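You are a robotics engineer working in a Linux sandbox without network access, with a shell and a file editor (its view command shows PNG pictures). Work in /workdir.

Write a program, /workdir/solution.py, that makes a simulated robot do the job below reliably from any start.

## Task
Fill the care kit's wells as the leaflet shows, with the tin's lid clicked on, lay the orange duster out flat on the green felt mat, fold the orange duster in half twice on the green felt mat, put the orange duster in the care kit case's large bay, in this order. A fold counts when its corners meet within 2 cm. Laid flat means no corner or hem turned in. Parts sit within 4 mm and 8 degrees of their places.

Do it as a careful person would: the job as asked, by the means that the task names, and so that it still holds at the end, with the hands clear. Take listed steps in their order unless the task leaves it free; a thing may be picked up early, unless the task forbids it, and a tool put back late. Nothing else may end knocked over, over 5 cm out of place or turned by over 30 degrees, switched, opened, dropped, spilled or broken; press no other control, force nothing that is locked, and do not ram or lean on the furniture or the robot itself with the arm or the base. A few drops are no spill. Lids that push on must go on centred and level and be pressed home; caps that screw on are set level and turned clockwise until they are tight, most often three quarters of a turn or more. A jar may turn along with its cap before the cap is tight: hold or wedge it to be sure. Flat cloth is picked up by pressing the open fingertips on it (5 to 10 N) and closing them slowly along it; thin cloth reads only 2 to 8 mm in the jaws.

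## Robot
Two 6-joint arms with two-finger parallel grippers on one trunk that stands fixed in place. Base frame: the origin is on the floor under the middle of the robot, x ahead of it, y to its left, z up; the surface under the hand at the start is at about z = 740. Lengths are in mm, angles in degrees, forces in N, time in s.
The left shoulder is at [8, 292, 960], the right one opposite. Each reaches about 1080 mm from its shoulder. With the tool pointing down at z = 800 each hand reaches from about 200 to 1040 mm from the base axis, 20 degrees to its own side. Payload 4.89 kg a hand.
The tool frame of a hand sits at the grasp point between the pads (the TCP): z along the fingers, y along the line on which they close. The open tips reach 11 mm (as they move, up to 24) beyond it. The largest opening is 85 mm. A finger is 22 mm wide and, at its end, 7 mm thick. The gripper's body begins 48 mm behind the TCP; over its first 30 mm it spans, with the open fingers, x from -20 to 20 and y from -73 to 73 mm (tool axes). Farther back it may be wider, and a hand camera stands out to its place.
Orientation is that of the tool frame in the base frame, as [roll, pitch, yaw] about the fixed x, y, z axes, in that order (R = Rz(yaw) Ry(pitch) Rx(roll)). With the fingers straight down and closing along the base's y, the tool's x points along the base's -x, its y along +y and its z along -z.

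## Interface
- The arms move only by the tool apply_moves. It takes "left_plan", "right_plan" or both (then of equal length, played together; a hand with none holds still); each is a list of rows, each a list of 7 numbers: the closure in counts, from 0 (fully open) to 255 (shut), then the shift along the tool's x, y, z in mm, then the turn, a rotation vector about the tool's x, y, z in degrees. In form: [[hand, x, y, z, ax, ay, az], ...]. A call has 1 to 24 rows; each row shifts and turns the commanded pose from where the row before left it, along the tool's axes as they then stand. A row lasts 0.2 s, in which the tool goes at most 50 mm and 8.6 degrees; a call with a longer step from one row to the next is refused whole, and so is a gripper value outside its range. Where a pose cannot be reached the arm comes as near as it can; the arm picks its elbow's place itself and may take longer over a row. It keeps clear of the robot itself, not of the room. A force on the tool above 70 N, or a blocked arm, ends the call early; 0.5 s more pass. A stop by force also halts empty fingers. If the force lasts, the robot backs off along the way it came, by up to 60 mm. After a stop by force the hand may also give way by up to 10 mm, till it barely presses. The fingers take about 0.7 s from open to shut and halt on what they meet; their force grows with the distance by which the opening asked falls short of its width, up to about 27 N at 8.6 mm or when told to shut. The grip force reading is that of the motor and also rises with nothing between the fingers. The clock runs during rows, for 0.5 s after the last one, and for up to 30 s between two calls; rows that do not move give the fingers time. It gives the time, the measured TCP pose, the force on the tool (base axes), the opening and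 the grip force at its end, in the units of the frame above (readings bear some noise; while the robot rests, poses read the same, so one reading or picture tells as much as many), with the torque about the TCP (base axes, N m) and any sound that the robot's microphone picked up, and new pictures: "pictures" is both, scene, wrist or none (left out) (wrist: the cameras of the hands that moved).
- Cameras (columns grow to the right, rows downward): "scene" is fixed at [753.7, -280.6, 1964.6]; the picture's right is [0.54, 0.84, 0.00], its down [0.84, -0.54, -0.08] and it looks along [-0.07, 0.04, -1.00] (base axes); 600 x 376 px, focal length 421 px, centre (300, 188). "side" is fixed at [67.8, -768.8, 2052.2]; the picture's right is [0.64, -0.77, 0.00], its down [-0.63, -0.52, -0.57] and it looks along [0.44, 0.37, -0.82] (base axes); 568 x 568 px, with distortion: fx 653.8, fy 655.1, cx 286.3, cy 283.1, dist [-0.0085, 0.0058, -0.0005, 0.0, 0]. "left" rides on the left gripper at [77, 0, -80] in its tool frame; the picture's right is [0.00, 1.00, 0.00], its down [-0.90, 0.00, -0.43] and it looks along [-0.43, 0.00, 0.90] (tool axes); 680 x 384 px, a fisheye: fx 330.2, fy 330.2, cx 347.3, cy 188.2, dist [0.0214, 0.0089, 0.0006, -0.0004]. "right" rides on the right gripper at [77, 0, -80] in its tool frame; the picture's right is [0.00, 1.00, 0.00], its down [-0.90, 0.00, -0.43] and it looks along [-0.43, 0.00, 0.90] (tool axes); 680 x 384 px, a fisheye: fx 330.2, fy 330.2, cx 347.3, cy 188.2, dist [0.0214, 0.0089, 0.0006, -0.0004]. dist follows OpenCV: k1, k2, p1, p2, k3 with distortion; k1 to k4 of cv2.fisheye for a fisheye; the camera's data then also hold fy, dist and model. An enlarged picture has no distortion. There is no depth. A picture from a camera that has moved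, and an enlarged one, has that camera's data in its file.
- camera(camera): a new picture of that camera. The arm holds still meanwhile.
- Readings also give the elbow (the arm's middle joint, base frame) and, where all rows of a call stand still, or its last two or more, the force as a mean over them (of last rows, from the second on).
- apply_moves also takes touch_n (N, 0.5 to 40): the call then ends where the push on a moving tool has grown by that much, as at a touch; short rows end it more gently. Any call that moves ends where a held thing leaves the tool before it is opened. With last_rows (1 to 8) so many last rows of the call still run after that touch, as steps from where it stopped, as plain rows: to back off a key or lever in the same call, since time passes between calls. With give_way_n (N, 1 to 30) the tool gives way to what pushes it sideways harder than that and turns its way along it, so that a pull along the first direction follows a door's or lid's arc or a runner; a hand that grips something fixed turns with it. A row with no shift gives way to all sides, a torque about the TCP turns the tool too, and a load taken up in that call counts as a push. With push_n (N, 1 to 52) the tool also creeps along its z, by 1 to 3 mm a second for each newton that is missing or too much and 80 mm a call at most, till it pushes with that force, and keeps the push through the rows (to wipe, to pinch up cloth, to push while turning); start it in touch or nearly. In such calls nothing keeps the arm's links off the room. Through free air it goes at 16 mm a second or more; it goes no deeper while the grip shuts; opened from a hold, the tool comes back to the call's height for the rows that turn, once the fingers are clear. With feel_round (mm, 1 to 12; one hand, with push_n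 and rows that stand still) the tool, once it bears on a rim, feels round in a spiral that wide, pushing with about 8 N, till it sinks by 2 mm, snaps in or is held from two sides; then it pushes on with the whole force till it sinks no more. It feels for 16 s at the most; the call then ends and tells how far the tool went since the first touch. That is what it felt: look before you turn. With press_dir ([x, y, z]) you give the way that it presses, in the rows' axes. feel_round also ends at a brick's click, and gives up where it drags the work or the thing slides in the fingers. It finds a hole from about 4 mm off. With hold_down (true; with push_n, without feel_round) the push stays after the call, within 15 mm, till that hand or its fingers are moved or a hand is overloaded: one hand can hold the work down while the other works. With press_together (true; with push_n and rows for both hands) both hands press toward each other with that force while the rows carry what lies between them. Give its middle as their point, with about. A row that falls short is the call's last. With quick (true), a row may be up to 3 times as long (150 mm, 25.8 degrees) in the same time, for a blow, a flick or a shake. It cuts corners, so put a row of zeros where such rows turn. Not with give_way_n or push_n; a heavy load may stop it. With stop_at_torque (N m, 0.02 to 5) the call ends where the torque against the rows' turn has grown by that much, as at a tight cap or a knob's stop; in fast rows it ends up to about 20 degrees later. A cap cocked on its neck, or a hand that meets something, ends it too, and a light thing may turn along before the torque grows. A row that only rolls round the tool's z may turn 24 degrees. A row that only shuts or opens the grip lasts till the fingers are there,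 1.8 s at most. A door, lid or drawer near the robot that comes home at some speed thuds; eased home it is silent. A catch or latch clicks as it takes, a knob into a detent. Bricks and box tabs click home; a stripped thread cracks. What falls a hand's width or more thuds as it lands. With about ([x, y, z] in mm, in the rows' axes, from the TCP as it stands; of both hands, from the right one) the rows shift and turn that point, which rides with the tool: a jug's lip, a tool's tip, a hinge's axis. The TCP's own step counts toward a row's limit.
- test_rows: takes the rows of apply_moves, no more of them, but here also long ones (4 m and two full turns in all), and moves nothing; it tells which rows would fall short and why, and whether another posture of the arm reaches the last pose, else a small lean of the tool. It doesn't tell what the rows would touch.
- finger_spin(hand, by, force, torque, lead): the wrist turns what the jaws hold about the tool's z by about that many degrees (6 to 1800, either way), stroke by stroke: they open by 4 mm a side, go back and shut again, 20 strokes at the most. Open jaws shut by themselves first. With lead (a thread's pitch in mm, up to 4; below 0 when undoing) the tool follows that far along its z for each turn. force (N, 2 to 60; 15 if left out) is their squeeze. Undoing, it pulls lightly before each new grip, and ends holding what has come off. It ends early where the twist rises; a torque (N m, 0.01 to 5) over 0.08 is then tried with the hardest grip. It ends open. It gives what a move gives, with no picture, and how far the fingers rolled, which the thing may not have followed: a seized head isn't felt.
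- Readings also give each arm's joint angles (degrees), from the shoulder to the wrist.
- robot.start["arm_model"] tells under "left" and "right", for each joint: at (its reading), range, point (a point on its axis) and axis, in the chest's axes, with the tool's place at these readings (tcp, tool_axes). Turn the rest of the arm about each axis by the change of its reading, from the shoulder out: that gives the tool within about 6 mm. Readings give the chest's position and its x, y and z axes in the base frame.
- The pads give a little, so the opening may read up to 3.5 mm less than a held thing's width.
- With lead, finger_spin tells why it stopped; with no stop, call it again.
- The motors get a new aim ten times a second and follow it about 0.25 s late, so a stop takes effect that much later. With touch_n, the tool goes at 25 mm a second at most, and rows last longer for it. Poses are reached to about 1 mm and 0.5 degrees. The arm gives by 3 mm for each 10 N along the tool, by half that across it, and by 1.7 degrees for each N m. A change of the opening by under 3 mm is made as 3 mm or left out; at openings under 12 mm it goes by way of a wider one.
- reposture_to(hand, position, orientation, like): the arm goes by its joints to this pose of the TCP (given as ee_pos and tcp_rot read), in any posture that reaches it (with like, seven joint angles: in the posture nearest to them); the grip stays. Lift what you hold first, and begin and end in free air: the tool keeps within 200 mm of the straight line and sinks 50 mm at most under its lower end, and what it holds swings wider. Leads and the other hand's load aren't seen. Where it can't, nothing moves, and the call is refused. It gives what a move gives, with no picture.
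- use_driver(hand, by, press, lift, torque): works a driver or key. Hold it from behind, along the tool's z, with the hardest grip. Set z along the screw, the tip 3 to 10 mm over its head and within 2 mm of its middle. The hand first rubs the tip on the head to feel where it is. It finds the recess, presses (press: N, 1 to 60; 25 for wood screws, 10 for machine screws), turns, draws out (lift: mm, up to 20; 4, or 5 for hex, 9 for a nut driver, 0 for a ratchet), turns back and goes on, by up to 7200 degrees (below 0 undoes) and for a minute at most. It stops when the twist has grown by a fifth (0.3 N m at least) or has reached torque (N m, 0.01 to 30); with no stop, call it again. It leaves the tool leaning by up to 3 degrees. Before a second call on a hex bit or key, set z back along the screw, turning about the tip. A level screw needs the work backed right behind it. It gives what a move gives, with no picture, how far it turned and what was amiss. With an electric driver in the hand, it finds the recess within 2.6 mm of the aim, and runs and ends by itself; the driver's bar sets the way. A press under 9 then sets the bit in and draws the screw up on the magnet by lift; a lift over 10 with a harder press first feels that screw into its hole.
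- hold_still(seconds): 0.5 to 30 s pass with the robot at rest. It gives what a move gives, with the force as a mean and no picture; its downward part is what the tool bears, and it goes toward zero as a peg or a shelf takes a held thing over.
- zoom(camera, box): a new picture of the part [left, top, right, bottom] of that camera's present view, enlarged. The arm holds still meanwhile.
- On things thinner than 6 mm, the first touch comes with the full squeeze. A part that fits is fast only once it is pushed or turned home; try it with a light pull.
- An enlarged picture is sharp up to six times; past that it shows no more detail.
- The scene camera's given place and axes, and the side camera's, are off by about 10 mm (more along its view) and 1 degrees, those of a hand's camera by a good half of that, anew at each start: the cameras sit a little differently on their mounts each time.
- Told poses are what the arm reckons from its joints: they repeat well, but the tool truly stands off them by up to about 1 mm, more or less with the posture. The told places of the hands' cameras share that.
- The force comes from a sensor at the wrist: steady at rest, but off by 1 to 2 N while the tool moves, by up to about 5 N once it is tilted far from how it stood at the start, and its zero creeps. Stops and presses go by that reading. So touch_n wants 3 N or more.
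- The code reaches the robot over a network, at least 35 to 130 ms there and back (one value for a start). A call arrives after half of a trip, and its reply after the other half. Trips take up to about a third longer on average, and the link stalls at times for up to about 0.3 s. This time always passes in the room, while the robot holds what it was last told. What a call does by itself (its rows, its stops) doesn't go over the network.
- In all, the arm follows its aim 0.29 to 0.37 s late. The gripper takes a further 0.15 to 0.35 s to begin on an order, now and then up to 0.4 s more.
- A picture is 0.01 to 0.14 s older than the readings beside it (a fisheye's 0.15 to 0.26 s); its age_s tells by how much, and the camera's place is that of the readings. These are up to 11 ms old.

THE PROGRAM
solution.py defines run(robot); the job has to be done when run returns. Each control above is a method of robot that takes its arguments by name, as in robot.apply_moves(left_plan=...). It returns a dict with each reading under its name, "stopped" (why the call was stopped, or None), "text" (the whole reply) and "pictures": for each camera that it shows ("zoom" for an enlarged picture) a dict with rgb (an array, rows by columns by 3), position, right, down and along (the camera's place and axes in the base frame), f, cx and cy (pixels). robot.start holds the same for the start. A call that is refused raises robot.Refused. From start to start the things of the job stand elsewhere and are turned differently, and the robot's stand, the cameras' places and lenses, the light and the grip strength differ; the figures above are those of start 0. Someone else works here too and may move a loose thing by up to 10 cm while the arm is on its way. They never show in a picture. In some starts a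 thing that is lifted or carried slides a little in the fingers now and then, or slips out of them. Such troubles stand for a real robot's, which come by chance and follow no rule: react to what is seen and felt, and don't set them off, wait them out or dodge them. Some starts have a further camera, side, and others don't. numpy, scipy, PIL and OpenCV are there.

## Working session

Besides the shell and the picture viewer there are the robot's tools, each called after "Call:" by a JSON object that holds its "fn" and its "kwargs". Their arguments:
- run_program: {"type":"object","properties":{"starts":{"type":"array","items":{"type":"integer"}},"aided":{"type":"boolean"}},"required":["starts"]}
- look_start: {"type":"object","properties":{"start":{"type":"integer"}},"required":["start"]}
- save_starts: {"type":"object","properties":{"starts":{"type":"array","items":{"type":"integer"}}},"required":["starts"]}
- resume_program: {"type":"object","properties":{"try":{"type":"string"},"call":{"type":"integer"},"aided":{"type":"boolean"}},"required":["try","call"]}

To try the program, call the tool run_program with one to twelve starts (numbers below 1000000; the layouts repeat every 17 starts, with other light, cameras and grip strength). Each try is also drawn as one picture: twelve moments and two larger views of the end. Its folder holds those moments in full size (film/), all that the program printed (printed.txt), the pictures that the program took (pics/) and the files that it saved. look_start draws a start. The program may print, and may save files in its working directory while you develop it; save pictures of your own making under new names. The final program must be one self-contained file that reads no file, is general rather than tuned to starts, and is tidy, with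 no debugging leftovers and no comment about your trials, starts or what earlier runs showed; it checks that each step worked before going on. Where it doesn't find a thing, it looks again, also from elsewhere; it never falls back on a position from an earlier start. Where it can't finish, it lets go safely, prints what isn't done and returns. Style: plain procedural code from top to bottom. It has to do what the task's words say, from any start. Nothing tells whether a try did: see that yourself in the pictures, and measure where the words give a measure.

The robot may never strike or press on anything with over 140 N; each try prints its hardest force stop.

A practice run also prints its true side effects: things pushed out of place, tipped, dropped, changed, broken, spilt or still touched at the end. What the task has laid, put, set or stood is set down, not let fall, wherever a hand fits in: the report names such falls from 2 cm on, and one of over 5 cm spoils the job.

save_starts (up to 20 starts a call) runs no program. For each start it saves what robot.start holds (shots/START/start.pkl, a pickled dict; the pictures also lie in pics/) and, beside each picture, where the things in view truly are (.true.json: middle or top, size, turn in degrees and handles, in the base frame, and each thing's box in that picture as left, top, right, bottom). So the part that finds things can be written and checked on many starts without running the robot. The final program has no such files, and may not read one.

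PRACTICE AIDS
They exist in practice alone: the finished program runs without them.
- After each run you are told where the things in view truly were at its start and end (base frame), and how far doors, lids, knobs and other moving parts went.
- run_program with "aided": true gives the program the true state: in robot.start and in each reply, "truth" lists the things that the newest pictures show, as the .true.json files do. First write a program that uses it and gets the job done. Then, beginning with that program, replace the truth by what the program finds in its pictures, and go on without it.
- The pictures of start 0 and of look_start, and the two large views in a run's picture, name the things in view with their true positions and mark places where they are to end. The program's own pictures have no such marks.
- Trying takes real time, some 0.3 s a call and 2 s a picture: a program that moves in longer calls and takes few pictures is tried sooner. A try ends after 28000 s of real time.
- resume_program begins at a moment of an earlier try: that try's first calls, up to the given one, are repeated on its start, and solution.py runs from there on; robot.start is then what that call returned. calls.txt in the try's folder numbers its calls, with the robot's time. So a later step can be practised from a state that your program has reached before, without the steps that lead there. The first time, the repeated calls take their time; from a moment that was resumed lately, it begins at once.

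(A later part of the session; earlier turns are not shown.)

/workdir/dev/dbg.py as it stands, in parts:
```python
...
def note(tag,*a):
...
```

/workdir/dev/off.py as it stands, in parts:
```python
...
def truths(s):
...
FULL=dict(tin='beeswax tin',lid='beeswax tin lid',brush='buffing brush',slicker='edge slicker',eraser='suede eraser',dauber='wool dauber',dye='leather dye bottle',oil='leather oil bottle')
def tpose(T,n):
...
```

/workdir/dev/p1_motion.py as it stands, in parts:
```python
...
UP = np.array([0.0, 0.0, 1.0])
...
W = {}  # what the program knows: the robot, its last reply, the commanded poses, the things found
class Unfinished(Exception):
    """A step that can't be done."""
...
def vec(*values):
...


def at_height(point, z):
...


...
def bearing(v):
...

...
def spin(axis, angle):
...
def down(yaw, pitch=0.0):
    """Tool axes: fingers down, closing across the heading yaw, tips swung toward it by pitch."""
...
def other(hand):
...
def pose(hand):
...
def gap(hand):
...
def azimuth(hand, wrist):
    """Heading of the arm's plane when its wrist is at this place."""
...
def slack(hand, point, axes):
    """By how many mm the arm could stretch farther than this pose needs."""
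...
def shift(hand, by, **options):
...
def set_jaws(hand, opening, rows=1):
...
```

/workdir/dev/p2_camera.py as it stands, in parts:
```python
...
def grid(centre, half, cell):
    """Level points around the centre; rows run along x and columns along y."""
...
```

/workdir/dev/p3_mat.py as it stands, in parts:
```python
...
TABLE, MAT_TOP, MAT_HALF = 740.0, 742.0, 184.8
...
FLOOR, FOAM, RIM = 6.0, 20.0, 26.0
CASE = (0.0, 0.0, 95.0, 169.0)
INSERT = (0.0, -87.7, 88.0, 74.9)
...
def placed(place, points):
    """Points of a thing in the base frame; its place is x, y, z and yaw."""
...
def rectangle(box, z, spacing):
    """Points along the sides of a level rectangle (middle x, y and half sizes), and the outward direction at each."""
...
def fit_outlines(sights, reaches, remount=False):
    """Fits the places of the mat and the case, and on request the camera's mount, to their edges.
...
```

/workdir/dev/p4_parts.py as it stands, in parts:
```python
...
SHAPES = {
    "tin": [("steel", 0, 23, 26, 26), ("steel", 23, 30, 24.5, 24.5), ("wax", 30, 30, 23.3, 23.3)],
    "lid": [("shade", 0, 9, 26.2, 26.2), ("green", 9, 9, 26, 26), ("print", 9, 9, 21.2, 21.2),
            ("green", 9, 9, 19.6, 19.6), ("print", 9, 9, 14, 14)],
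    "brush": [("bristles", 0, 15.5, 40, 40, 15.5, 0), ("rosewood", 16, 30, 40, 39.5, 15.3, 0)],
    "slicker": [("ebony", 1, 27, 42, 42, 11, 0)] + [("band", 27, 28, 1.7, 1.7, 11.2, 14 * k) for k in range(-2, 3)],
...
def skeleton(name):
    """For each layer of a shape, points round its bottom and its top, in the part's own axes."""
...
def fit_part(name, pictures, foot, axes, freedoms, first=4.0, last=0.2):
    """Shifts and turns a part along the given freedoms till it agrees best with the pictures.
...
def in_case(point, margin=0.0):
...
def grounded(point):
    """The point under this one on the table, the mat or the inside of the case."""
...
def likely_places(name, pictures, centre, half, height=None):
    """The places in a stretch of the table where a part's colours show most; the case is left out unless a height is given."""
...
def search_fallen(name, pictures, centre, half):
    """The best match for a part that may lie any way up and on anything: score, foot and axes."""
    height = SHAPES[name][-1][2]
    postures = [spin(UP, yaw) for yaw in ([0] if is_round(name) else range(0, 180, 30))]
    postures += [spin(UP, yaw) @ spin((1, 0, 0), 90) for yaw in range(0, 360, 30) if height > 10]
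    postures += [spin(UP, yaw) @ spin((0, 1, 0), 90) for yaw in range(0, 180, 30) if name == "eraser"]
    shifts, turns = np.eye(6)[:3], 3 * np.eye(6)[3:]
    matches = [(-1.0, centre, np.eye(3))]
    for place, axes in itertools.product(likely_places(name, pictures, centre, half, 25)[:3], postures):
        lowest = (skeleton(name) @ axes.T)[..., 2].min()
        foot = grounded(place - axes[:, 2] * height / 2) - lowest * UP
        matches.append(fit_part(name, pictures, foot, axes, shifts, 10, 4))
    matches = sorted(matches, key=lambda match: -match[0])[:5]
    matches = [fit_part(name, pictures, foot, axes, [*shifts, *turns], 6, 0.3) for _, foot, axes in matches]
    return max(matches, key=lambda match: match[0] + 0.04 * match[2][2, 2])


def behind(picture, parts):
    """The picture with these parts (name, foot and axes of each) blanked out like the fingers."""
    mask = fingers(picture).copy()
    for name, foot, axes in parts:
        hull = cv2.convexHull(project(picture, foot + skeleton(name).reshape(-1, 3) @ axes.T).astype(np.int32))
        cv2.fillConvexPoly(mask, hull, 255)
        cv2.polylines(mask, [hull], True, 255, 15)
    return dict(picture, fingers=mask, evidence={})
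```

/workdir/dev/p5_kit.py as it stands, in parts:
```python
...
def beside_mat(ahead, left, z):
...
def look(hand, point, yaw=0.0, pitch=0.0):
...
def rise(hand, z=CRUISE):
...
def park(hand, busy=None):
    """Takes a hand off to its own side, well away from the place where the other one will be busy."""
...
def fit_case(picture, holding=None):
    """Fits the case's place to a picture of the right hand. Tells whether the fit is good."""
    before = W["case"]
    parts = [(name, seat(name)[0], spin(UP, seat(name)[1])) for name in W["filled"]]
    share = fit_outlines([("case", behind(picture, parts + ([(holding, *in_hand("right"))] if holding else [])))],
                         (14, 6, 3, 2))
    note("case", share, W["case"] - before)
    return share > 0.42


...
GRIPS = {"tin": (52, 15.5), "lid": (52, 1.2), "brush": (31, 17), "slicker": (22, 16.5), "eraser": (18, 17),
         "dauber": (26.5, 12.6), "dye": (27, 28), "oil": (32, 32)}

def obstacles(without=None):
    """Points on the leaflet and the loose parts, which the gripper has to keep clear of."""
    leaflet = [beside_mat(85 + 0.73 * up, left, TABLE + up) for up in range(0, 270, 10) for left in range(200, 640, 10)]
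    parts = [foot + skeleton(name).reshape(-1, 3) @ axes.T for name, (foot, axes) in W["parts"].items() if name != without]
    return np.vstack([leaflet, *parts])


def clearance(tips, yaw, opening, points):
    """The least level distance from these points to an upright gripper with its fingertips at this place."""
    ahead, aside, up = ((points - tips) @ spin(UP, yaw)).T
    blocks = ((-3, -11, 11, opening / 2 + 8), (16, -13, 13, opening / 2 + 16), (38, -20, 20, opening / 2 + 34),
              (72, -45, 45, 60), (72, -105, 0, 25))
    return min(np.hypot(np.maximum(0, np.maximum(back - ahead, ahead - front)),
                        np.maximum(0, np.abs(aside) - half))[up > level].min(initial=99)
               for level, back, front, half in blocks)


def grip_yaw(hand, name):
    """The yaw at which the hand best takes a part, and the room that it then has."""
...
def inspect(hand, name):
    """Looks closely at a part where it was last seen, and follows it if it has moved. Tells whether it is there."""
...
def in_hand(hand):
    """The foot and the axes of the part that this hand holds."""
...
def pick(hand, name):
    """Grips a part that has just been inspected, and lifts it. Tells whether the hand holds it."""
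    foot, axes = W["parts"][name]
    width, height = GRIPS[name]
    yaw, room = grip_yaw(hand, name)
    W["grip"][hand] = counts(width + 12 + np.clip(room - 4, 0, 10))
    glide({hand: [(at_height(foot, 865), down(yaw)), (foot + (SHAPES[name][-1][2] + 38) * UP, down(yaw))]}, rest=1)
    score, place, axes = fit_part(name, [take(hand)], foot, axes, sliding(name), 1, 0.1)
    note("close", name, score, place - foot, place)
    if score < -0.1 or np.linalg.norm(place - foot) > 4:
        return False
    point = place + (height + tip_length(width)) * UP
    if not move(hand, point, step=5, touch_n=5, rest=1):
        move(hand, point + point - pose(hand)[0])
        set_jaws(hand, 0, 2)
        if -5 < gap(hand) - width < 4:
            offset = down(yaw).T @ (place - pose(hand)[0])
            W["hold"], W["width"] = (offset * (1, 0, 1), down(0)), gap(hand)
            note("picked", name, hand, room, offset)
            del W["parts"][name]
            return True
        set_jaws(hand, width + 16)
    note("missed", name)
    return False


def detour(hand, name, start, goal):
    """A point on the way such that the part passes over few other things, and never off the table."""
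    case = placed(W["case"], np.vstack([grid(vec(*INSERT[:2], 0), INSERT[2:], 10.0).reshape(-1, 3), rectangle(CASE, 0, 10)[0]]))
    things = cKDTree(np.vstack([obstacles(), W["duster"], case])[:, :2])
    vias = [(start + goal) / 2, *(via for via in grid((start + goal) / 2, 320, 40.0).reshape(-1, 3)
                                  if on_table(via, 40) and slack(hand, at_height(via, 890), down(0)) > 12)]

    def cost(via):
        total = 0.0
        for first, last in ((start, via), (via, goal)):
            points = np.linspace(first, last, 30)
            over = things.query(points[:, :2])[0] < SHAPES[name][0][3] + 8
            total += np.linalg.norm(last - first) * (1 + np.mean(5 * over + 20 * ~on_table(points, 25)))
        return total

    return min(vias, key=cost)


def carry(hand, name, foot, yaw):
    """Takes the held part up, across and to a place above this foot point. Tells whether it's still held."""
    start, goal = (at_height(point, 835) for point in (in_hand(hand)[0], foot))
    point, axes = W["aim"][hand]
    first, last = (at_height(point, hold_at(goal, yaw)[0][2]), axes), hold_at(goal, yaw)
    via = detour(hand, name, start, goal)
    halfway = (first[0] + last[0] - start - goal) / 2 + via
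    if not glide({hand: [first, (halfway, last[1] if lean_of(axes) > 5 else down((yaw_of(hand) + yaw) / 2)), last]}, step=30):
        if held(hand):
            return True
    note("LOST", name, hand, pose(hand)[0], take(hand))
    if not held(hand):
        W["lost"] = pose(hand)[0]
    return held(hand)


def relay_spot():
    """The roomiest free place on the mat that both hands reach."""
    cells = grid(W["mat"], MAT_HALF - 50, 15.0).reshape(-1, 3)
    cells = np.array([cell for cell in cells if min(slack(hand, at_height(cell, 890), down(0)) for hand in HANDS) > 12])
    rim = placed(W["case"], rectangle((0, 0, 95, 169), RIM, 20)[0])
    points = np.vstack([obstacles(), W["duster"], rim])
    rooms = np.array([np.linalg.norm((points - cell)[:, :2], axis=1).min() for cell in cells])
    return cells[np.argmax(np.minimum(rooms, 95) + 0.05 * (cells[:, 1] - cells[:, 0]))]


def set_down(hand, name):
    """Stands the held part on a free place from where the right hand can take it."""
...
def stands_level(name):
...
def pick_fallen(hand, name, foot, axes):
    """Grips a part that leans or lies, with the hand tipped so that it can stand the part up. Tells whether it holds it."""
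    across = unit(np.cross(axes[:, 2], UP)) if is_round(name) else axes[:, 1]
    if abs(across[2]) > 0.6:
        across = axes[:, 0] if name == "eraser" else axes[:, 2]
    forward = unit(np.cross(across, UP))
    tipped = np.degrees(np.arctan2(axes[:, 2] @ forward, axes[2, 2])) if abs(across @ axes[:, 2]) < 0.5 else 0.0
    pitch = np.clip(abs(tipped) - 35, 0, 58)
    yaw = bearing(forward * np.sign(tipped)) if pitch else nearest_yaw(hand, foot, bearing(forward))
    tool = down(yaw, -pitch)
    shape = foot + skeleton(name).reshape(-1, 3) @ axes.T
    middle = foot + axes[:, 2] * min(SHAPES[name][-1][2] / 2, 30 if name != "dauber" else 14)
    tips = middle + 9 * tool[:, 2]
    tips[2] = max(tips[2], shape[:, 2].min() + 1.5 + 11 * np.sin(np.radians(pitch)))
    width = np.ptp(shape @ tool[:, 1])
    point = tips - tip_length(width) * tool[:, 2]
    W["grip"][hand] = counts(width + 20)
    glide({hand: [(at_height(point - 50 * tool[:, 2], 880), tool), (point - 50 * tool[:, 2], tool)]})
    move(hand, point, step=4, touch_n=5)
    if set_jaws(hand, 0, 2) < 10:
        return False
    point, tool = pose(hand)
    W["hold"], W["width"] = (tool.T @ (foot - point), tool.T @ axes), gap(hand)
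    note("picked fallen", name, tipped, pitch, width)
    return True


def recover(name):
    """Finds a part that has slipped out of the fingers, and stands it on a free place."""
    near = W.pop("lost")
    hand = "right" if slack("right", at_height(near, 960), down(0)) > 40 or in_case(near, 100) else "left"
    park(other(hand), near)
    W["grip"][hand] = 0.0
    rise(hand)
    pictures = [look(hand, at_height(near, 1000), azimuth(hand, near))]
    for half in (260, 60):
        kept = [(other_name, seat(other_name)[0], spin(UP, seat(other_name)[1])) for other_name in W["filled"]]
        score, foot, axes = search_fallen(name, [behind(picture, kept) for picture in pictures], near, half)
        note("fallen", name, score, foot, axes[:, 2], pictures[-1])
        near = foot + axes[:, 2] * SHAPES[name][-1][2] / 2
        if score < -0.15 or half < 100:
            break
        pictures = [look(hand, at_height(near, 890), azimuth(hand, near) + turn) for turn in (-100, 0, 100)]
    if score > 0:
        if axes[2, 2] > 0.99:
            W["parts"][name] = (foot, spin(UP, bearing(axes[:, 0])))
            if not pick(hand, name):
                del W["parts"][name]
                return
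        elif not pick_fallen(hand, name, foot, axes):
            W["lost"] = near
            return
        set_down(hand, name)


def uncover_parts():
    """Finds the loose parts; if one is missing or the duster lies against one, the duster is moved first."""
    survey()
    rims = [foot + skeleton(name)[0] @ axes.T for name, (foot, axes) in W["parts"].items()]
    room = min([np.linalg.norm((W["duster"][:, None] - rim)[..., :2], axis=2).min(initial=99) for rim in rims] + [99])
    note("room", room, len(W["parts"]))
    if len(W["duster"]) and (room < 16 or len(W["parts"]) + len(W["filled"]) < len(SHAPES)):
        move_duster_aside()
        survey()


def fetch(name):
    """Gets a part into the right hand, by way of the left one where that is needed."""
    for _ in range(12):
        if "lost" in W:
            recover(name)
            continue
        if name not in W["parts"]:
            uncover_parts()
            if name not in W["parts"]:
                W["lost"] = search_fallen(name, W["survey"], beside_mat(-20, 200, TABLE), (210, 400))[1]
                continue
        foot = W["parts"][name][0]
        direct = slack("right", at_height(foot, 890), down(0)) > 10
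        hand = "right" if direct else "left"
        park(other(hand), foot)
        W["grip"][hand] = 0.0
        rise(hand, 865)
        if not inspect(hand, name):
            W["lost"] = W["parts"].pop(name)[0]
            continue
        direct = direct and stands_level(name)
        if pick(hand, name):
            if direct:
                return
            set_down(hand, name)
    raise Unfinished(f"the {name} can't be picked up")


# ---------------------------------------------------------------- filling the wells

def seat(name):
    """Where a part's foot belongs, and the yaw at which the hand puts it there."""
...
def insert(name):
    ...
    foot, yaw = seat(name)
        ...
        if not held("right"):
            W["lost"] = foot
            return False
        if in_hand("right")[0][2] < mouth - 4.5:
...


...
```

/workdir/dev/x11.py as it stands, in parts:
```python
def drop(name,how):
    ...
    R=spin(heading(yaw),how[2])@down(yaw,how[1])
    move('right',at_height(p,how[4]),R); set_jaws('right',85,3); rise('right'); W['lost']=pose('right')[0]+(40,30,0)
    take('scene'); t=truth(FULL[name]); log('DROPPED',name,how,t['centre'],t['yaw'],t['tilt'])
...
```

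Call:
{"fn": "run_program", "kwargs": {"starts": [1,6,13,15], "aided": true}}

```text
start 1: the program ran to its end; ended at 530 s after 273 calls; force stops 4, the hardest at 104 N; side effects: none; picture: runs/016_start1/film.png
truly, at the start (base frame, mm): care kit case middle [504.0, -375.0, 753.0], turned -80.0 degrees; beeswax tin middle [352.0, 307.0, 755.0], turned 73.0 degrees; buffing brush middle [552.0, 398.0, 755.0], turned 89.0 degrees; leather oil bottle middle [423.0, 470.0, 778.0], turned 130.0 degrees; leather dye bottle middle [456.0, 396.0, 774.0], turned 175.0 degrees; wool dauber middle [551.0, 510.0, 766.0], turned 27.0 degrees; edge slicker middle [428.0, 300.0, 754.0], turned -105.0 degrees; suede eraser middle [517.0, 286.0, 757.0], turned -114.0 degrees; beeswax tin lid middle [389.0, 397.0, 744.0], turned -103.0 degrees; orange duster middle [450.0, 80.0, 762.0], its own corners [[369.0, 92.0, 751.0], [445.0, 73.0, 742.0], [427.0, 10.0, 743.0], [480.0, 162.0, 743.0]], 22% lying open; green felt mat top [520.0, 20.0, 742.0], turned -90.0 degrees; care kit case's large bay top [581.0, -361.0, 746.0], turned -80.0 degrees; kit leaflet middle [709.0, 440.0, 873.0], turned -90.0 degrees
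truly, at the end (base frame, mm): care kit case middle [504.0, -375.0, 753.0], turned -80.0 degrees; beeswax tin middle [352.0, 307.0, 755.0], turned 73.0 degrees; buffing brush middle [552.0, 398.0, 755.0], turned 89.0 degrees; leather oil bottle middle [423.0, 470.0, 778.0], turned 130.0 degrees; leather dye bottle middle [461.0, -363.0, 780.0], turned -4.0 degrees; wool dauber middle [551.0, 510.0, 766.0], turned 27.0 degrees; edge slicker middle [782.0, -60.0, 751.0], turned -178.0 degrees; suede eraser middle [517.0, 286.0, 757.0], turned -114.0 degrees; beeswax tin lid middle [384.0, 155.0, 746.0], turned -116.0 degrees; orange duster middle [561.0, -18.0, 756.0], its own corners [[575.0, -24.0, 771.0], [565.0, -48.0, 743.0], [512.0, -52.0, 757.0], [519.0, 29.0, 743.0]], 27% lying open; green felt mat top [520.0, 20.0, 742.0], turned -90.0 degrees; care kit case's large bay top [581.0, -361.0, 746.0], turned -80.0 degrees; kit leaflet middle [709.0, 440.0, 873.0], turned -90.0 degrees

start 6: the program ran to its end; ended at 566 s after 303 calls; force stops 0; side effects: none; picture: runs/016_start6/film.png
truly, at the start (base frame, mm): care kit case middle [666.0, -409.0, 753.0], turned 151.0 degrees; beeswax tin middle [493.0, 214.0, 755.0], turned -152.0 degrees; buffing brush middle [574.0, 486.0, 755.0], turned -136.0 degrees; leather oil bottle middle [526.0, 390.0, 778.0], turned 140.0 degrees; leather dye bottle middle [719.0, 200.0, 774.0], turned -83.0 degrees; wool dauber middle [680.0, 492.0, 766.0], turned 30.0 degrees; edge slicker middle [624.0, 395.0, 754.0], turned 4.0 degrees; suede eraser middle [689.0, 282.0, 757.0], turned 60.0 degrees; beeswax tin lid middle [616.0, 201.0, 744.0], turned 155.0 degrees; orange duster middle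 [554.0, 57.0, 760.0], its own corners [[465.0, 90.0, 750.0], [535.0, 50.0, 743.0], [570.0, -26.0, 755.0], [595.0, 135.0, 743.0]], 28% lying open; green felt mat top [670.0, -30.0, 742.0], turned -90.0 degrees; care kit case's large bay top [629.0, -478.0, 746.0], turned 151.0 degrees; kit leaflet middle [857.0, 382.0, 873.0], turned -90.0 degrees
truly, at the end (base frame, mm): care kit case middle [541.0, -293.0, 754.0], turned -78.0 degrees; beeswax tin middle [409.0, -266.0, 762.0], turned 85.0 degrees; buffing brush middle [574.0, 486.0, 755.0], turned -136.0 degrees; leather oil bottle middle [476.0, -241.0, 786.0], turned -11.0 degrees; leather dye bottle middle [719.0, 200.0, 774.0], turned -83.0 degrees; wool dauber middle [549.0, -113.0, 755.0], turned -139.0 degrees; edge slicker middle [624.0, 395.0, 754.0], turned 4.0 degrees; suede eraser middle [689.0, 282.0, 757.0], turned 60.0 degrees; beeswax tin lid middle [616.0, 201.0, 744.0], turned 155.0 degrees; orange duster middle [716.0, -63.0, 759.0], its own corners [[640.0, -64.0, 743.0], [704.0, -101.0, 747.0], [658.0, -129.0, 757.0], [650.0, -41.0, 780.0]], 24% lying open; green felt mat top [670.0, -30.0, 742.0], turned -90.0 degrees; care kit case's large bay top [618.0, -277.0, 747.0], turned -78.0 degrees; kit leaflet middle [857.0, 382.0, 873.0], turned -90.0 degrees

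start 13: the program ran to its end; ended at 489 s after 273 calls; force stops 0; side effects: none; picture: runs/016_start13/film.png
truly, at the start (base frame, mm): care kit case middle [843.0, -383.0, 754.0], turned 20.0 degrees; beeswax tin middle [727.0, 279.0, 755.0], turned 151.0 degrees; buffing brush middle [857.0, 396.0, 755.0], turned 149.0 degrees; leather oil bottle middle [690.0, 203.0, 778.0], turned -13.0 degrees; leather dye bottle middle [815.0, 241.0, 774.0], turned 90.0 degrees; wool dauber middle [790.0, 185.0, 766.0], turned -78.0 degrees; edge slicker middle [906.0, 493.0, 754.0], turned -60.0 degrees; suede eraser middle [814.0, 291.0, 757.0], turned 92.0 degrees; beeswax tin lid middle [898.0, 227.0, 744.0], turned 34.0 degrees; orange duster middle [783.0, 46.0, 762.0], its own corners [[700.0, 33.0, 757.0], [771.0, 43.0, 743.0], [772.0, -19.0, 752.0], [765.0, 151.0, 743.0]], 27% lying open; green felt mat top [870.0, -30.0, 742.0], turned -90.0 degrees; care kit case's large bay top [815.0, -309.0, 748.0], turned 20.0 degrees
truly, at the end (base frame, mm): care kit case middle [843.0, -383.0, 754.0], turned 20.0 degrees; beeswax tin middle [727.0, 279.0, 755.0], turned 151.0 degrees; buffing brush middle [694.0, -235.0, 757.0], turned -157.0 degrees; leather oil bottle middle [690.0, 203.0, 778.0], turned -13.0 degrees; leather dye bottle middle [831.0, -303.0, 761.0], turned 179.0 degrees; wool dauber middle [790.0, 185.0, 766.0], turned -78.0 degrees; edge slicker middle [906.0, 493.0, 754.0], turned -60.0 degrees; suede eraser middle [814.0, 291.0, 757.0], turned 92.0 degrees; beeswax tin lid middle [898.0, 227.0, 744.0], turned 34.0 degrees; orange duster middle [980.0, -64.0, 763.0], its own corners [[992.0, -67.0, 776.0],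 [866.0, -66.0, 750.0], [901.0, -65.0, 744.0], [958.0, -22.0, 752.0]], 20% lying open; green felt mat top [870.0, -30.0, 742.0], turned -90.0 degrees; care kit case's large bay top [815.0, -310.0, 748.0], turned 20.0 degrees; kit leaflet middle [1059.0, 390.0, 873.0], turned -90.0 degrees

start 15: the program ran to its end; ended at 586 s after 304 calls; force stops 0; side effects: kit case is still touched; picture: runs/016_start15/film.png
truly, at the start (base frame, mm): care kit case middle [698.0, -498.0, 753.0], turned 117.0 degrees; beeswax tin middle [508.0, 172.0, 755.0], turned -174.0 degrees; buffing brush middle [660.0, 405.0, 755.0], turned 83.0 degrees; leather oil bottle middle [520.0, 404.0, 778.0], turned -174.0 degrees; leather dye bottle middle [614.0, 195.0, 774.0], turned 48.0 degrees; wool dauber middle [530.0, 262.0, 766.0], turned 85.0 degrees; edge slicker middle [603.0, 313.0, 754.0], turned 149.0 degrees; suede eraser middle [699.0, 251.0, 757.0], turned -108.0 degrees; beeswax tin lid middle [516.0, 339.0, 744.0], turned 100.0 degrees; orange duster middle [606.0, 31.0, 761.0], its own corners [[530.0, 92.0, 761.0], [591.0, 42.0, 745.0], [572.0, -38.0, 747.0], [675.0, 114.0, 745.0]], 29% lying open; green felt mat top [670.0, -80.0, 742.0], turned -90.0 degrees; care kit case's large bay top [628.0, -534.0, 746.0], turned 117.0 degrees; kit leaflet middle [859.0, 340.0, 873.0], turned -90.0 degrees
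truly, at the end (base frame, mm): care kit case middle [701.0, -495.0, 753.0], turned 118.0 degrees; beeswax tin middle [508.0, 172.0, 755.0], turned -174.0 degrees; buffing brush middle [660.0, 405.0, 755.0], turned 83.0 degrees; leather oil bottle middle [779.0, -525.0, 784.0], turned 42.0 degrees; leather dye bottle middle [614.0, 195.0, 774.0], turned 48.0 degrees; wool dauber middle [775.0, -466.0, 786.0], turned 30.0 degrees; edge slicker middle [532.0, -98.0, 753.0], turned -152.0 degrees; suede eraser middle [699.0, 251.0, 757.0], turned -108.0 degrees; beeswax tin lid middle [516.0, 339.0, 744.0], turned 100.0 degrees; orange duster middle [723.0, -118.0, 759.0], its own corners [[730.0, -90.0, 743.0], [594.0, -165.0, 749.0], [640.0, -135.0, 743.0], [795.0, -86.0, 743.0]], 29% lying open; green felt mat top [670.0, -80.0, 742.0], turned -90.0 degrees; care kit case's large bay top [632.0, -532.0, 746.0], turned 118.0 degrees; kit leaflet middle [859.0, 340.0, 873.0], turned -90.0 degrees
```

```bash
cd /workdir; for s in 1 6 13 15; do echo == $s; grep -E "DROPPED|fallen|UNFIN|LOST|proud|missed" runs/016_start$s/log.txt | sed -E 's/\| gap [0-9.]+ [0-9.]+//; s/^\[[0-9]+\/[0-9]+ /[/; s/stopped in row//;s/ +/ /g' | cut -c1-150 | awk '/DROPPED/{n=0} n++<5 || /UNFIN|proud/'; done
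```

```text
== 1
DROPPED dye ('mat', -55, 0, 30, 840) [386.0, -4.0, 755.0] 159.0 90
[#68] fallen dye 0.17 [373.5 -36.1 761. ] [ 0.4 0.9 -0. ] | | true [386.0, -4.0, 755.0] 159.0 90
[#74] fallen dye 0.1 [372.6 -34.8 755.4] [0.4 0.9 0. ] | | true [386.0, -4.0, 755.0] 159.0 90
[#77] picked fallen dye -88.34 53.34 27.39 | | true [385.0, -3.0, 755.0] 158.0 90
[#102] proud dye -1.0 0 | 13 (right hand): the force on the t 
DROPPED slicker ('rim', 0, 0, 0, 860) [782.0, -60.0, 751.0] -178.0 90
[#121] fallen slicker 0.02 [767.5 -46.4 739.4] [0.1 0.1 1. ] | 18 (left hand): the force on the to | true [782.0, -60.0, 751.0] -178.0 90
[#127] fallen slicker -0.08 [782.6 -65.6 737. ] [-0. 0.4 0.9] | | true [782.0, -60.0, 751.0] -178.0 90
[#159] fallen slicker -1.0 [935.8 235.8 769. ] [0. 0. 1.] | | true [782.0, -60.0, 751.0] -178.0 90
[#190] fallen slicker -0.42 [626.9 438.3 805.5] [ 0.2 -0.1 1. ] | | true [782.0, -60.0, 751.0] -178.0 90
UNFINISHED the slicker can't be picked up
DROPPED lid ('foam', 0, 0, 0, 830) [422.0, -380.0, 764.0] 179.0 0
[#243] fallen lid 0.32 [ 422.3 -379.1 763.8] [-0. -0.1 1. ] | | true [422.0, -380.0, 764.0] 179.0 0
[#249] fallen lid 0.32 [ 422.6 -380.3 761.2] [0. 0. 1.] | | true [422.0, -380.0, 764.0] 179.0 0
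== 6
DROPPED dauber ('mat', -55, 0, -60, 830) [549.0, -113.0, 755.0] -139.0 97
[#69] fallen dauber 0.26 [ 582.4 -133.1 652.7] [-0.7 0.3 0.7] | | true [549.0, -113.0, 755.0] -139.0 97
[#75] fallen dauber -0.08 [533.3 -99. 762.7] [ 0.6 -0.6 -0.5] | | true [549.0, -113.0, 755.0] -139.0 97
[#109] fallen dauber 0.22 [ 549.5 -531.7 755.1] [0.3 0.8 0.6] | | true [549.0, -113.0, 755.0] -139.0 97
[#115] fallen dauber 0.15 [ 510.9 -505.8 743.2] [ 0.7 -0.2 0.7] | | true [549.0, -113.0, 755.0] -139.0 97
UNFINISHED the dauber can't be picked up
DROPPED oil ('rim', 0, 0, 0, 880) [586.0, -558.0, 778.0] 39.0 0
[#203] fallen oil 0.25 [ 586.5 -559.2 745.1] [0. 0. 1.] | | true [586.0, -558.0, 778.0] 39.0 0
[#209] fallen oil 0.23 [ 586.6 -558.5 742.2] [0. 0. 1.] | | true [586.0, -558.0, 778.0] 39.0 0
[#249] proud oil 1.6 0 | 13 (right hand): the force on the t 
DROPPED tin ('bay', 0, 0, 0, 850) [619.0, -294.0, 762.0] 162.0 1
[#266] fallen tin 0.5 [ 621.4 -296.5 743.3] [-0.1 0. 1. ] | | true [619.0, -294.0, 762.0] 162.0 1
[#272] fallen tin 0.24 [ 621.2 -297.1 747.2] [-0.1 0.1 1. ] | | true [619.0, -294.0, 762.0] 162.0 1
[#302] proud tin 1.3 0 | 13 (right hand): the force on the t 
== 13
[#45] missed eraser | 8 (left hand): the force on the too 
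[#51] missed eraser | 8 (left hand): the force on the too 
[#57] missed eraser | 8 (left hand): the force on the too 
[#63] missed eraser | 8 (left hand): the force on the too 
[#69] missed eraser | 8 (left hand): the force on the too 
UNFINISHED the eraser can't be picked up
DROPPED brush ('rim', 0, 0, 90, 860) [694.0, -235.0, 757.0] -157.0 2
[#104] fallen brush 0.2 [ 691.1 -218.9 684.7] [0.2 0. 1. ] | | true [694.0, -235.0, 757.0] -157.0 2
[#110] fallen brush 0.65 [ 694.3 -234.6 740.2] [-0. 0. 1.] | | true [694.0, -235.0, 757.0] -157.0 2
[#113] missed brush | 7 (right hand): the force on the to 
[#131] missed brush | 7 (right hand): the force on the to 
UNFINISHED the brush can't be picked up
DROPPED dye ('bay', -55, 0, 90, 850) [831.0, -303.0, 761.0] 179.0 90
[#185] fallen dye -0.09 [ 829.4 -339.6 742.7] [ 0.1 1. -0.1] | | true [831.0, -303.0, 761.0] 179.0 90
[#191] fallen dye -0.12 [ 830.9 -336.5 763.1] [ 0. 1. -0.] | | true [831.0, -303.0, 761.0] 179.0 90
[#224] fallen dye -1.0 [925.7 508.4 720. ] [0. 0. 1.] | | true [831.0, -303.0, 761.0] 179.0 90
[#240] fallen dye -1.0 [ 819.8 -349. 790. ] [ 1. -0. 0.] | | true [831.0, -303.0, 761.0] 179.0 90
UNFINISHED the dye can't be picked up
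== 15
DROPPED slicker ('mat', 0, 58, 0, 830) [521.0, -70.0, 753.0] -160.0 90
[#68] fallen slicker 0.57 [525.7 -70.7 734.5] [-0.2 0.1 1. ] | | true [521.0, -70.0, 753.0] -160.0 90
[#74] fallen slicker 0.49 [521. -73.5 739. ] [-0. 0.2 1. ] | | true [521.0, -70.0, 753.0] -160.0 90
[#77] picked fallen slicker 1.9 0.0 28.04 | | true [521.0, -71.0, 753.0] -160.0 90
[#92] missed slicker | 
UNFINISHED the slicker can't be picked up
DROPPED oil ('mat', -55, 0, 120, 840) [544.0, -214.0, 758.0] -137.0 90
[#159] fallen oil 0.31 [ 569.4 -243.8 746.1] [-0.7 0.8 -0. ] | | true [544.0, -214.0, 758.0] -137.0 90
[#165] fallen oil 0.18 [ 570. -242.5 764.6] [-0.7 0.7 -0.1] | | true [544.0, -214.0, 758.0] -137.0 90
[#168] picked fallen oil -95.86 58.0 32.17 | | true [544.0, -215.0, 758.0] -137.0 90
[#194] proud oil -0.97 0 | 13 (right hand): the force on the t 
DROPPED dauber ('foam', 0, 0, 0, 860) [773.0, -470.0, 786.0] 29.0 0
[#212] fallen dauber 0.45 [ 772.9 -469.8 748.6] [ 0. -0.1 1. ] | | true [773.0, -470.0, 786.0] 29.0 0
[#218] fallen dauber 0.42 [ 772.3 -470.1 759.5] [0. 0. 1.] | | true [773.0, -470.0, 786.0] 29.0 0
[#221] missed dauber | 12 (right hand): the force on the t 
[#258] fallen dauber 0.02 [ 810.1 -343.5 752.3] [-0.9 -0.4 -0. ] | | true [773.0, -470.0, 786.0] 29.0 0
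UNFINISHED the dauber can't be picked up
```

```bash
cd /workdir/dev; python3 - <<'E'
s=open('p4_parts.py').read()
a=s.index('    shifts, turns = np.eye(6)'); b=s.index('def behind')
s=s[:a]+'''    level, free = np.eye(6)[[0, 1, 5]] * (1, 1, 1, 2, 2, 2), np.eye(6) * (1, 1, 1, 3, 3, 3)
    matches = [(-1.0, centre, np.eye(3))]
    for place, axes in itertools.product(likely_places(name, pictures, centre, half, 25)[:3], postures):
        foot = at_height(place - axes[:, 2] * height / 2, grounded(place)[2] - (skeleton(name) @ axes.T)[..., 2].min())
        matches.append(fit_part(name, pictures, foot, axes, level, 8, 2))
    matches = [fit_part(name, pictures, foot, axes, level, 2) for _, foot, axes in sorted(matches, key=lambda match: -match[0])[:4]]
    leaning = [fit_part(name, pictures, foot, axes, free, 4, 0.4) for _, foot, axes in matches if len(pictures) > 1]
    matches += [(score - 0.1, foot, axes) for score, foot, axes in leaning]
    return max(matches, key=lambda match: match[0] + 0.05 * match[2][2, 2])


'''+s[b:]
open('p4_parts.py','w').write(s)

s=open('p5_kit.py').read()
a=s.index('def obstacles'); b=s.index('def clearance')
s=s[:a]+'''def body(name, foot, axes):
    return foot + skeleton(name).reshape(-1, 3) @ axes.T


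def seated_parts():
    return [(name, seat(name)[0], spin(UP, seat(name)[1])) for name in W["filled"]]


def obstacles(without=None):
    """Points on the leaflet, the case and the parts, which the gripper has to keep clear of."""
    leaflet = [beside_mat(85 + 0.73 * up, left, TABLE + up) for up in range(0, 270, 10) for left in range(200, 640, 10)]
    loose = [body(name, *place) for name, place in W["parts"].items() if name != without]
    rim = placed(W["case"], rectangle(CASE, RIM, 8)[0])
    return np.vstack([leaflet, rim, *loose, *(body(*part) for part in seated_parts())])


'''+s[b:]
s=s.replace('''    parts = [(name, seat(name)[0], spin(UP, seat(name)[1])) for name in W["filled"]]
    share = fit_outlines([("case", behind(picture, parts + ([(holding, *in_hand("right"))] if holding else [])))],
                         (14, 6, 3, 2))''','''    parts = seated_parts() + ([(holding, *in_hand("right"))] if holding else [])
    share = fit_outlines([("case", behind(picture, parts))], (14, 6, 3, 2))''')
a=s.index('        if -5 < gap(hand) - width < 4:'); b=s.index('        set_jaws(hand, width + 16)')
s=s[:a]+'''        on_side = name == "slicker" and abs(gap(hand) - SHAPES[name][-1][2]) < 2
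        if on_side or -5 < gap(hand) - width < 4:
            offset = down(yaw).T @ (place - pose(hand)[0]) * (1, 0, 1)
            rolled = down(0) @ spin((1, 0, 0), 90 * on_side)
            W["hold"], W["width"] = (offset + on_side * (vec(0, 0, -11) - 14 * rolled[:, 2]), rolled), gap(hand)
            note("picked", name, hand, room, offset)
            del W["parts"][name]
            return True
'''+s[b:]
s=s.replace('''        W["lost"] = pose(hand)[0]
''','''        W["lost"] = (name, pose(hand)[0])
''')
s=s.replace('''    shape = foot + skeleton(name).reshape(-1, 3) @ axes.T
''','''    shape = body(name, foot, axes)
''')
s=s.replace('''    if set_jaws(hand, 0, 2) < 10:
        return False
''','''    if not -6 < set_jaws(hand, 0, 2) - width < 4:
        set_jaws(hand, width + 20)
        shift(hand, -50 * tool[:, 2])
        return False
''')
a=s.index('def recover'); b=s.index('def uncover_parts')
s=s[:a]+'''def recover(name, near):
    """Finds a part that has slipped out of the fingers or tipped over, and stands it on a free place."""
    hand = "right" if slack("right", at_height(near, 960), down(0)) > 40 or in_case(near, 100) else "left"
    park(other(hand), near)
    W["grip"][hand] = 0.0
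    rise(hand)
    for z, half, turns in ((1000, 260, (0,)), (890, 50, (-100, 0, 100))):
        point = at_height(near, z)
        point[0] = min(point[0], W["mat"][0] + (160 if point[1] < W["mat"][1] + 100 else 60))
        pictures = [behind(look(hand, point, azimuth(hand, point) + turn), seated_parts()) for turn in turns]
        score, foot, axes = search_fallen(name, pictures, near, half)
        note("fallen", name, score, foot, axes[:, 2], pictures[-1])
        near = foot + axes[:, 2] * SHAPES[name][-1][2] / 2
        if score < -0.2:
            return
    if axes[2, 2] > 0.99:
        W["parts"][name] = (foot, spin(UP, bearing(axes[:, 0])))
        if in_case(foot) and pick(hand, name):
            set_down(hand, name)
    elif pick_fallen(hand, name, foot, axes):
        set_down(hand, name)


'''+s[b:]
a=s.index('def fetch'); b=s.index('# ---------------------------------------------------------------- filling')
s=s[:a]+'''def hand_for(name):
    return "right" if slack("right", at_height(W["parts"][name][0], 890), down(0)) > 10 else "left"


def in_the_way(name):
    """The part that has to be moved before the gripper fits round this one; the part itself if there is none."""
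    yaw, room = grip_yaw(hand_for(name), name)
    tips = W["parts"][name][0] + GRIPS[name][1] * UP
    near = [neighbour for neighbour, place in W["parts"].items()
            if neighbour != name and clearance(tips, yaw, GRIPS[name][0] + 12, body(neighbour, *place)) < 2]
    return max(near, key=lambda neighbour: grip_yaw(hand_for(neighbour), neighbour)[1], default=name)


def fetch(wanted):
    """Gets a part upright into the right hand, by way of the left one where that is needed."""
    for _ in range(12):
        if "lost" in W:
            recover(*W.pop("lost"))
            continue
        if wanted not in W["parts"]:
            uncover_parts()
        if wanted not in W["parts"]:
            W["lost"] = (wanted, search_fallen(wanted, W["survey"], beside_mat(-20, 200, TABLE), (210, 400))[1])
            continue
        name = in_the_way(wanted)
        hand = hand_for(name)
        park(other(hand), W["parts"][name][0])
        W["grip"][hand] = 0.0
        rise(hand, 865)
        if not inspect(hand, name):
            W["lost"] = (name, W["parts"].pop(name)[0])
            continue
        direct = hand == "right" and name == wanted and stands_level(name)
        if pick(hand, name):
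            if direct and in_hand(hand)[1][2, 2] > 0.9:
                return
            set_down(hand, name)
    raise Unfinished(f"the {wanted} can't be picked up")


'''+s[b:]
s=s.replace('W["lost"] = foot\n','W["lost"] = (name, foot)\n').replace('W["lost"] = W["parts"].pop(name)[0]','W["lost"] = (name, W["parts"].pop(name)[0])')
s=s.replace('''    rim = placed(W["case"], rectangle((0, 0, 95, 169), RIM, 20)[0])
    points = np.vstack([obstacles(), W["duster"], rim])''','''    points = np.vstack([obstacles(), W["duster"]])''')
s=s.replace('''    case = placed(W["case"], np.vstack([grid(vec(*INSERT[:2], 0), INSERT[2:], 10.0).reshape(-1, 3), rectangle(CASE, 0, 10)[0]]))
    things = cKDTree(np.vstack([obstacles(), W["duster"], case])[:, :2])''','''    wells = placed(W["case"], grid(vec(*INSERT[:2], 0), INSERT[2:], 10.0).reshape(-1, 3))
    things = cKDTree(np.vstack([obstacles(), W["duster"], wells])[:, :2])''')
open('p5_kit.py','w').write(s)
E
sed -i "s/W\['lost'\]=pose('right')\[0\]+(40,30,0)/W['lost']=(name,pose('right')[0]+(40,30,0))/" x11.py
cat > /tmp/t6.py <<'E'
exec(open('/workdir/dev/off.py').read())
for s in range(17):
    T=truths(s); W['mat']=np.array(T['green felt mat']['top']); c=T['care kit case']; W['case']=vec(*c['centre'][:2],740,c['yaw'])
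    W['filled']=[]; W['duster']=np.zeros((0,3)); W['parts']={}
    for n in SHAPES:
        if FULL[n] in T:
            p,y=tpose(T,n); W['parts'][n]=(p,spin(UP,y))
    o=[]
    for n in SHAPES:
        if n in W['parts']:
            o.append(f"{n} {hand_for(n)[0]}{grip_yaw(hand_for(n),n)[1]:.0f}"+('' if in_the_way(n)==n else ' <'+in_the_way(n))); del W['parts'][n]
    print(s,' '.join(o))
E
python3 /tmp/t6.py
```

```text
0 tin r53 lid l80 brush l61 slicker r97 eraser r37 dauber r99 dye r75 oil l41
1 tin r23 lid r17 brush l30 slicker r37 eraser r74 dauber l39 dye l16 oil l99
2 tin r32 lid r21 brush l88 slicker l99 eraser r45 dauber r49 dye l82 oil r99
3 tin r22 lid r22 brush r26 slicker r57 eraser r30 dauber l75 dye r99 oil r43
4 tin l82 lid r17 brush l21 slicker l27 eraser r16 dauber r42 dye l79 oil l99
5 tin l52 lid l16 brush r27 slicker l34 eraser l80 dauber r33 dye r22 oil r99
6 tin r99 lid r46 brush l54 slicker l68 eraser l37 dauber l63 dye l44 oil l99
7 tin l34 lid l14 brush l23 slicker l74 eraser l29 dauber r28 dye l63 oil l85
8 tin l19 lid l15 brush l26 slicker l50 eraser r37 dauber r81 dye r99 oil l90
9 tin r99 lid r96 brush r46 slicker l79 eraser r39 dauber r99 dye l35 oil r99
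10 tin r73 lid l36 brush r13 slicker l80 eraser l27 dauber r18 dye l99 oil l99
11 tin r28 lid l83 brush r20 slicker l43 eraser r22 dauber r59 dye r99 oil r24
12 tin r99 lid r25 brush l28 slicker l28 eraser l99 dauber r78 dye l37 oil l99
13 tin l19 lid l43 brush l51 slicker l37 eraser l0 <dye dauber l21 dye l92 oil r99
14 tin r99 lid r15 brush r25 slicker l73 eraser r38 dauber r99 dye l48 oil r45
15 tin r54 lid r8 brush l73 slicker l44 eraser l43 dauber r43 dye r99 oil l99
16 tin r99 lid r17 brush r44 slicker r37 eraser r3 dauber l19 dye r99 oil l99
```

```bash
cd /workdir; sed -i 's/body(neighbour, \*place)) < 2\]/body(neighbour, *place)) < 5]/' dev/p5_kit.py; for d in runs/00[3-8]* runs/01[0-2]*; do echo "$d: $(ls $d | grep -E '^d[0-9]+' | sed 's/.png//; s/^d[0-9]*_//' | tr '\n' ' ' | cut -c1-150)"; done; cat dev/x5.py | head -60
```

```text
runs/003_start0: 
runs/004_start0: 
runs/005_start0: laid held hang laid held hang laid 
runs/005_start1: laid held hang laid held hang laid 
runs/005_start6: laid held hang laid held hang laid 
runs/006_start0: diag30 diag45 along edge diag60 
runs/007_start0: kite kite trihang tri sqhang sq 
runs/007_start1: kite kite trihang tri sqhang sq 
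runs/007_start10: kite kite trihang tri sqhang sq 
runs/007_start15: kite kite trihang tri sqhang sq 
runs/007_start16: kite kite trihang tri sqhang sq 
runs/007_start6: kite kite trihang tri sqhang sq 
runs/008_start6: held hang open flat held hang open flat held open fold 
runs/010_start17: 
runs/011_start17: 
runs/012_start24: 
def run(robot):
    dbegin(robot); m=mat()
    for k in range(2):
        c,l,r,yaw=nearpinch()
        pl,pr=pose('left')[0],pose('right')[0]; d=np.linalg.norm(pl-pr); mid=(pl+pr)/2
        edge=m[0]-222
        glide2([both(at_height(mid+vec(30,0,0),900),d,yaw),both(vec(mid[0],m[1],1040),d),both(vec(edge-50,m[1],1040),d)],rest=2); st('hang'); corners(); topview('hang','side')
        glide2([both(vec(edge-50,m[1],830),d),both(vec(edge+60,m[1],800),d),both(vec(m[0]+100,m[1],790),d),both(vec(m[0]+120,m[1],772),d)],step=35); st('laid'); corners()
        release2(); topview('flat'); cl()
    c,l,r,yaw=nearpinch()
    pl,pr=pose('left')[0],pose('right')[0]; d=np.linalg.norm(pl-pr); mid=(pl+pr)/2
    far=c[np.argsort(c[:,0])[2:]].mean(0); n=at_height(far-mid,0); D=np.linalg.norm(n); n=unit(n)
    glide2([both(at_height(mid+n*D*s,768+z),d,yaw) for s,z in ((0.08,45),(0.3,95),(0.5,105),(0.75,75),(0.95,25),(1.0,8))],step=25); st('folded'); corners()
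    release2(yaw); topview('fold'); cl()
```

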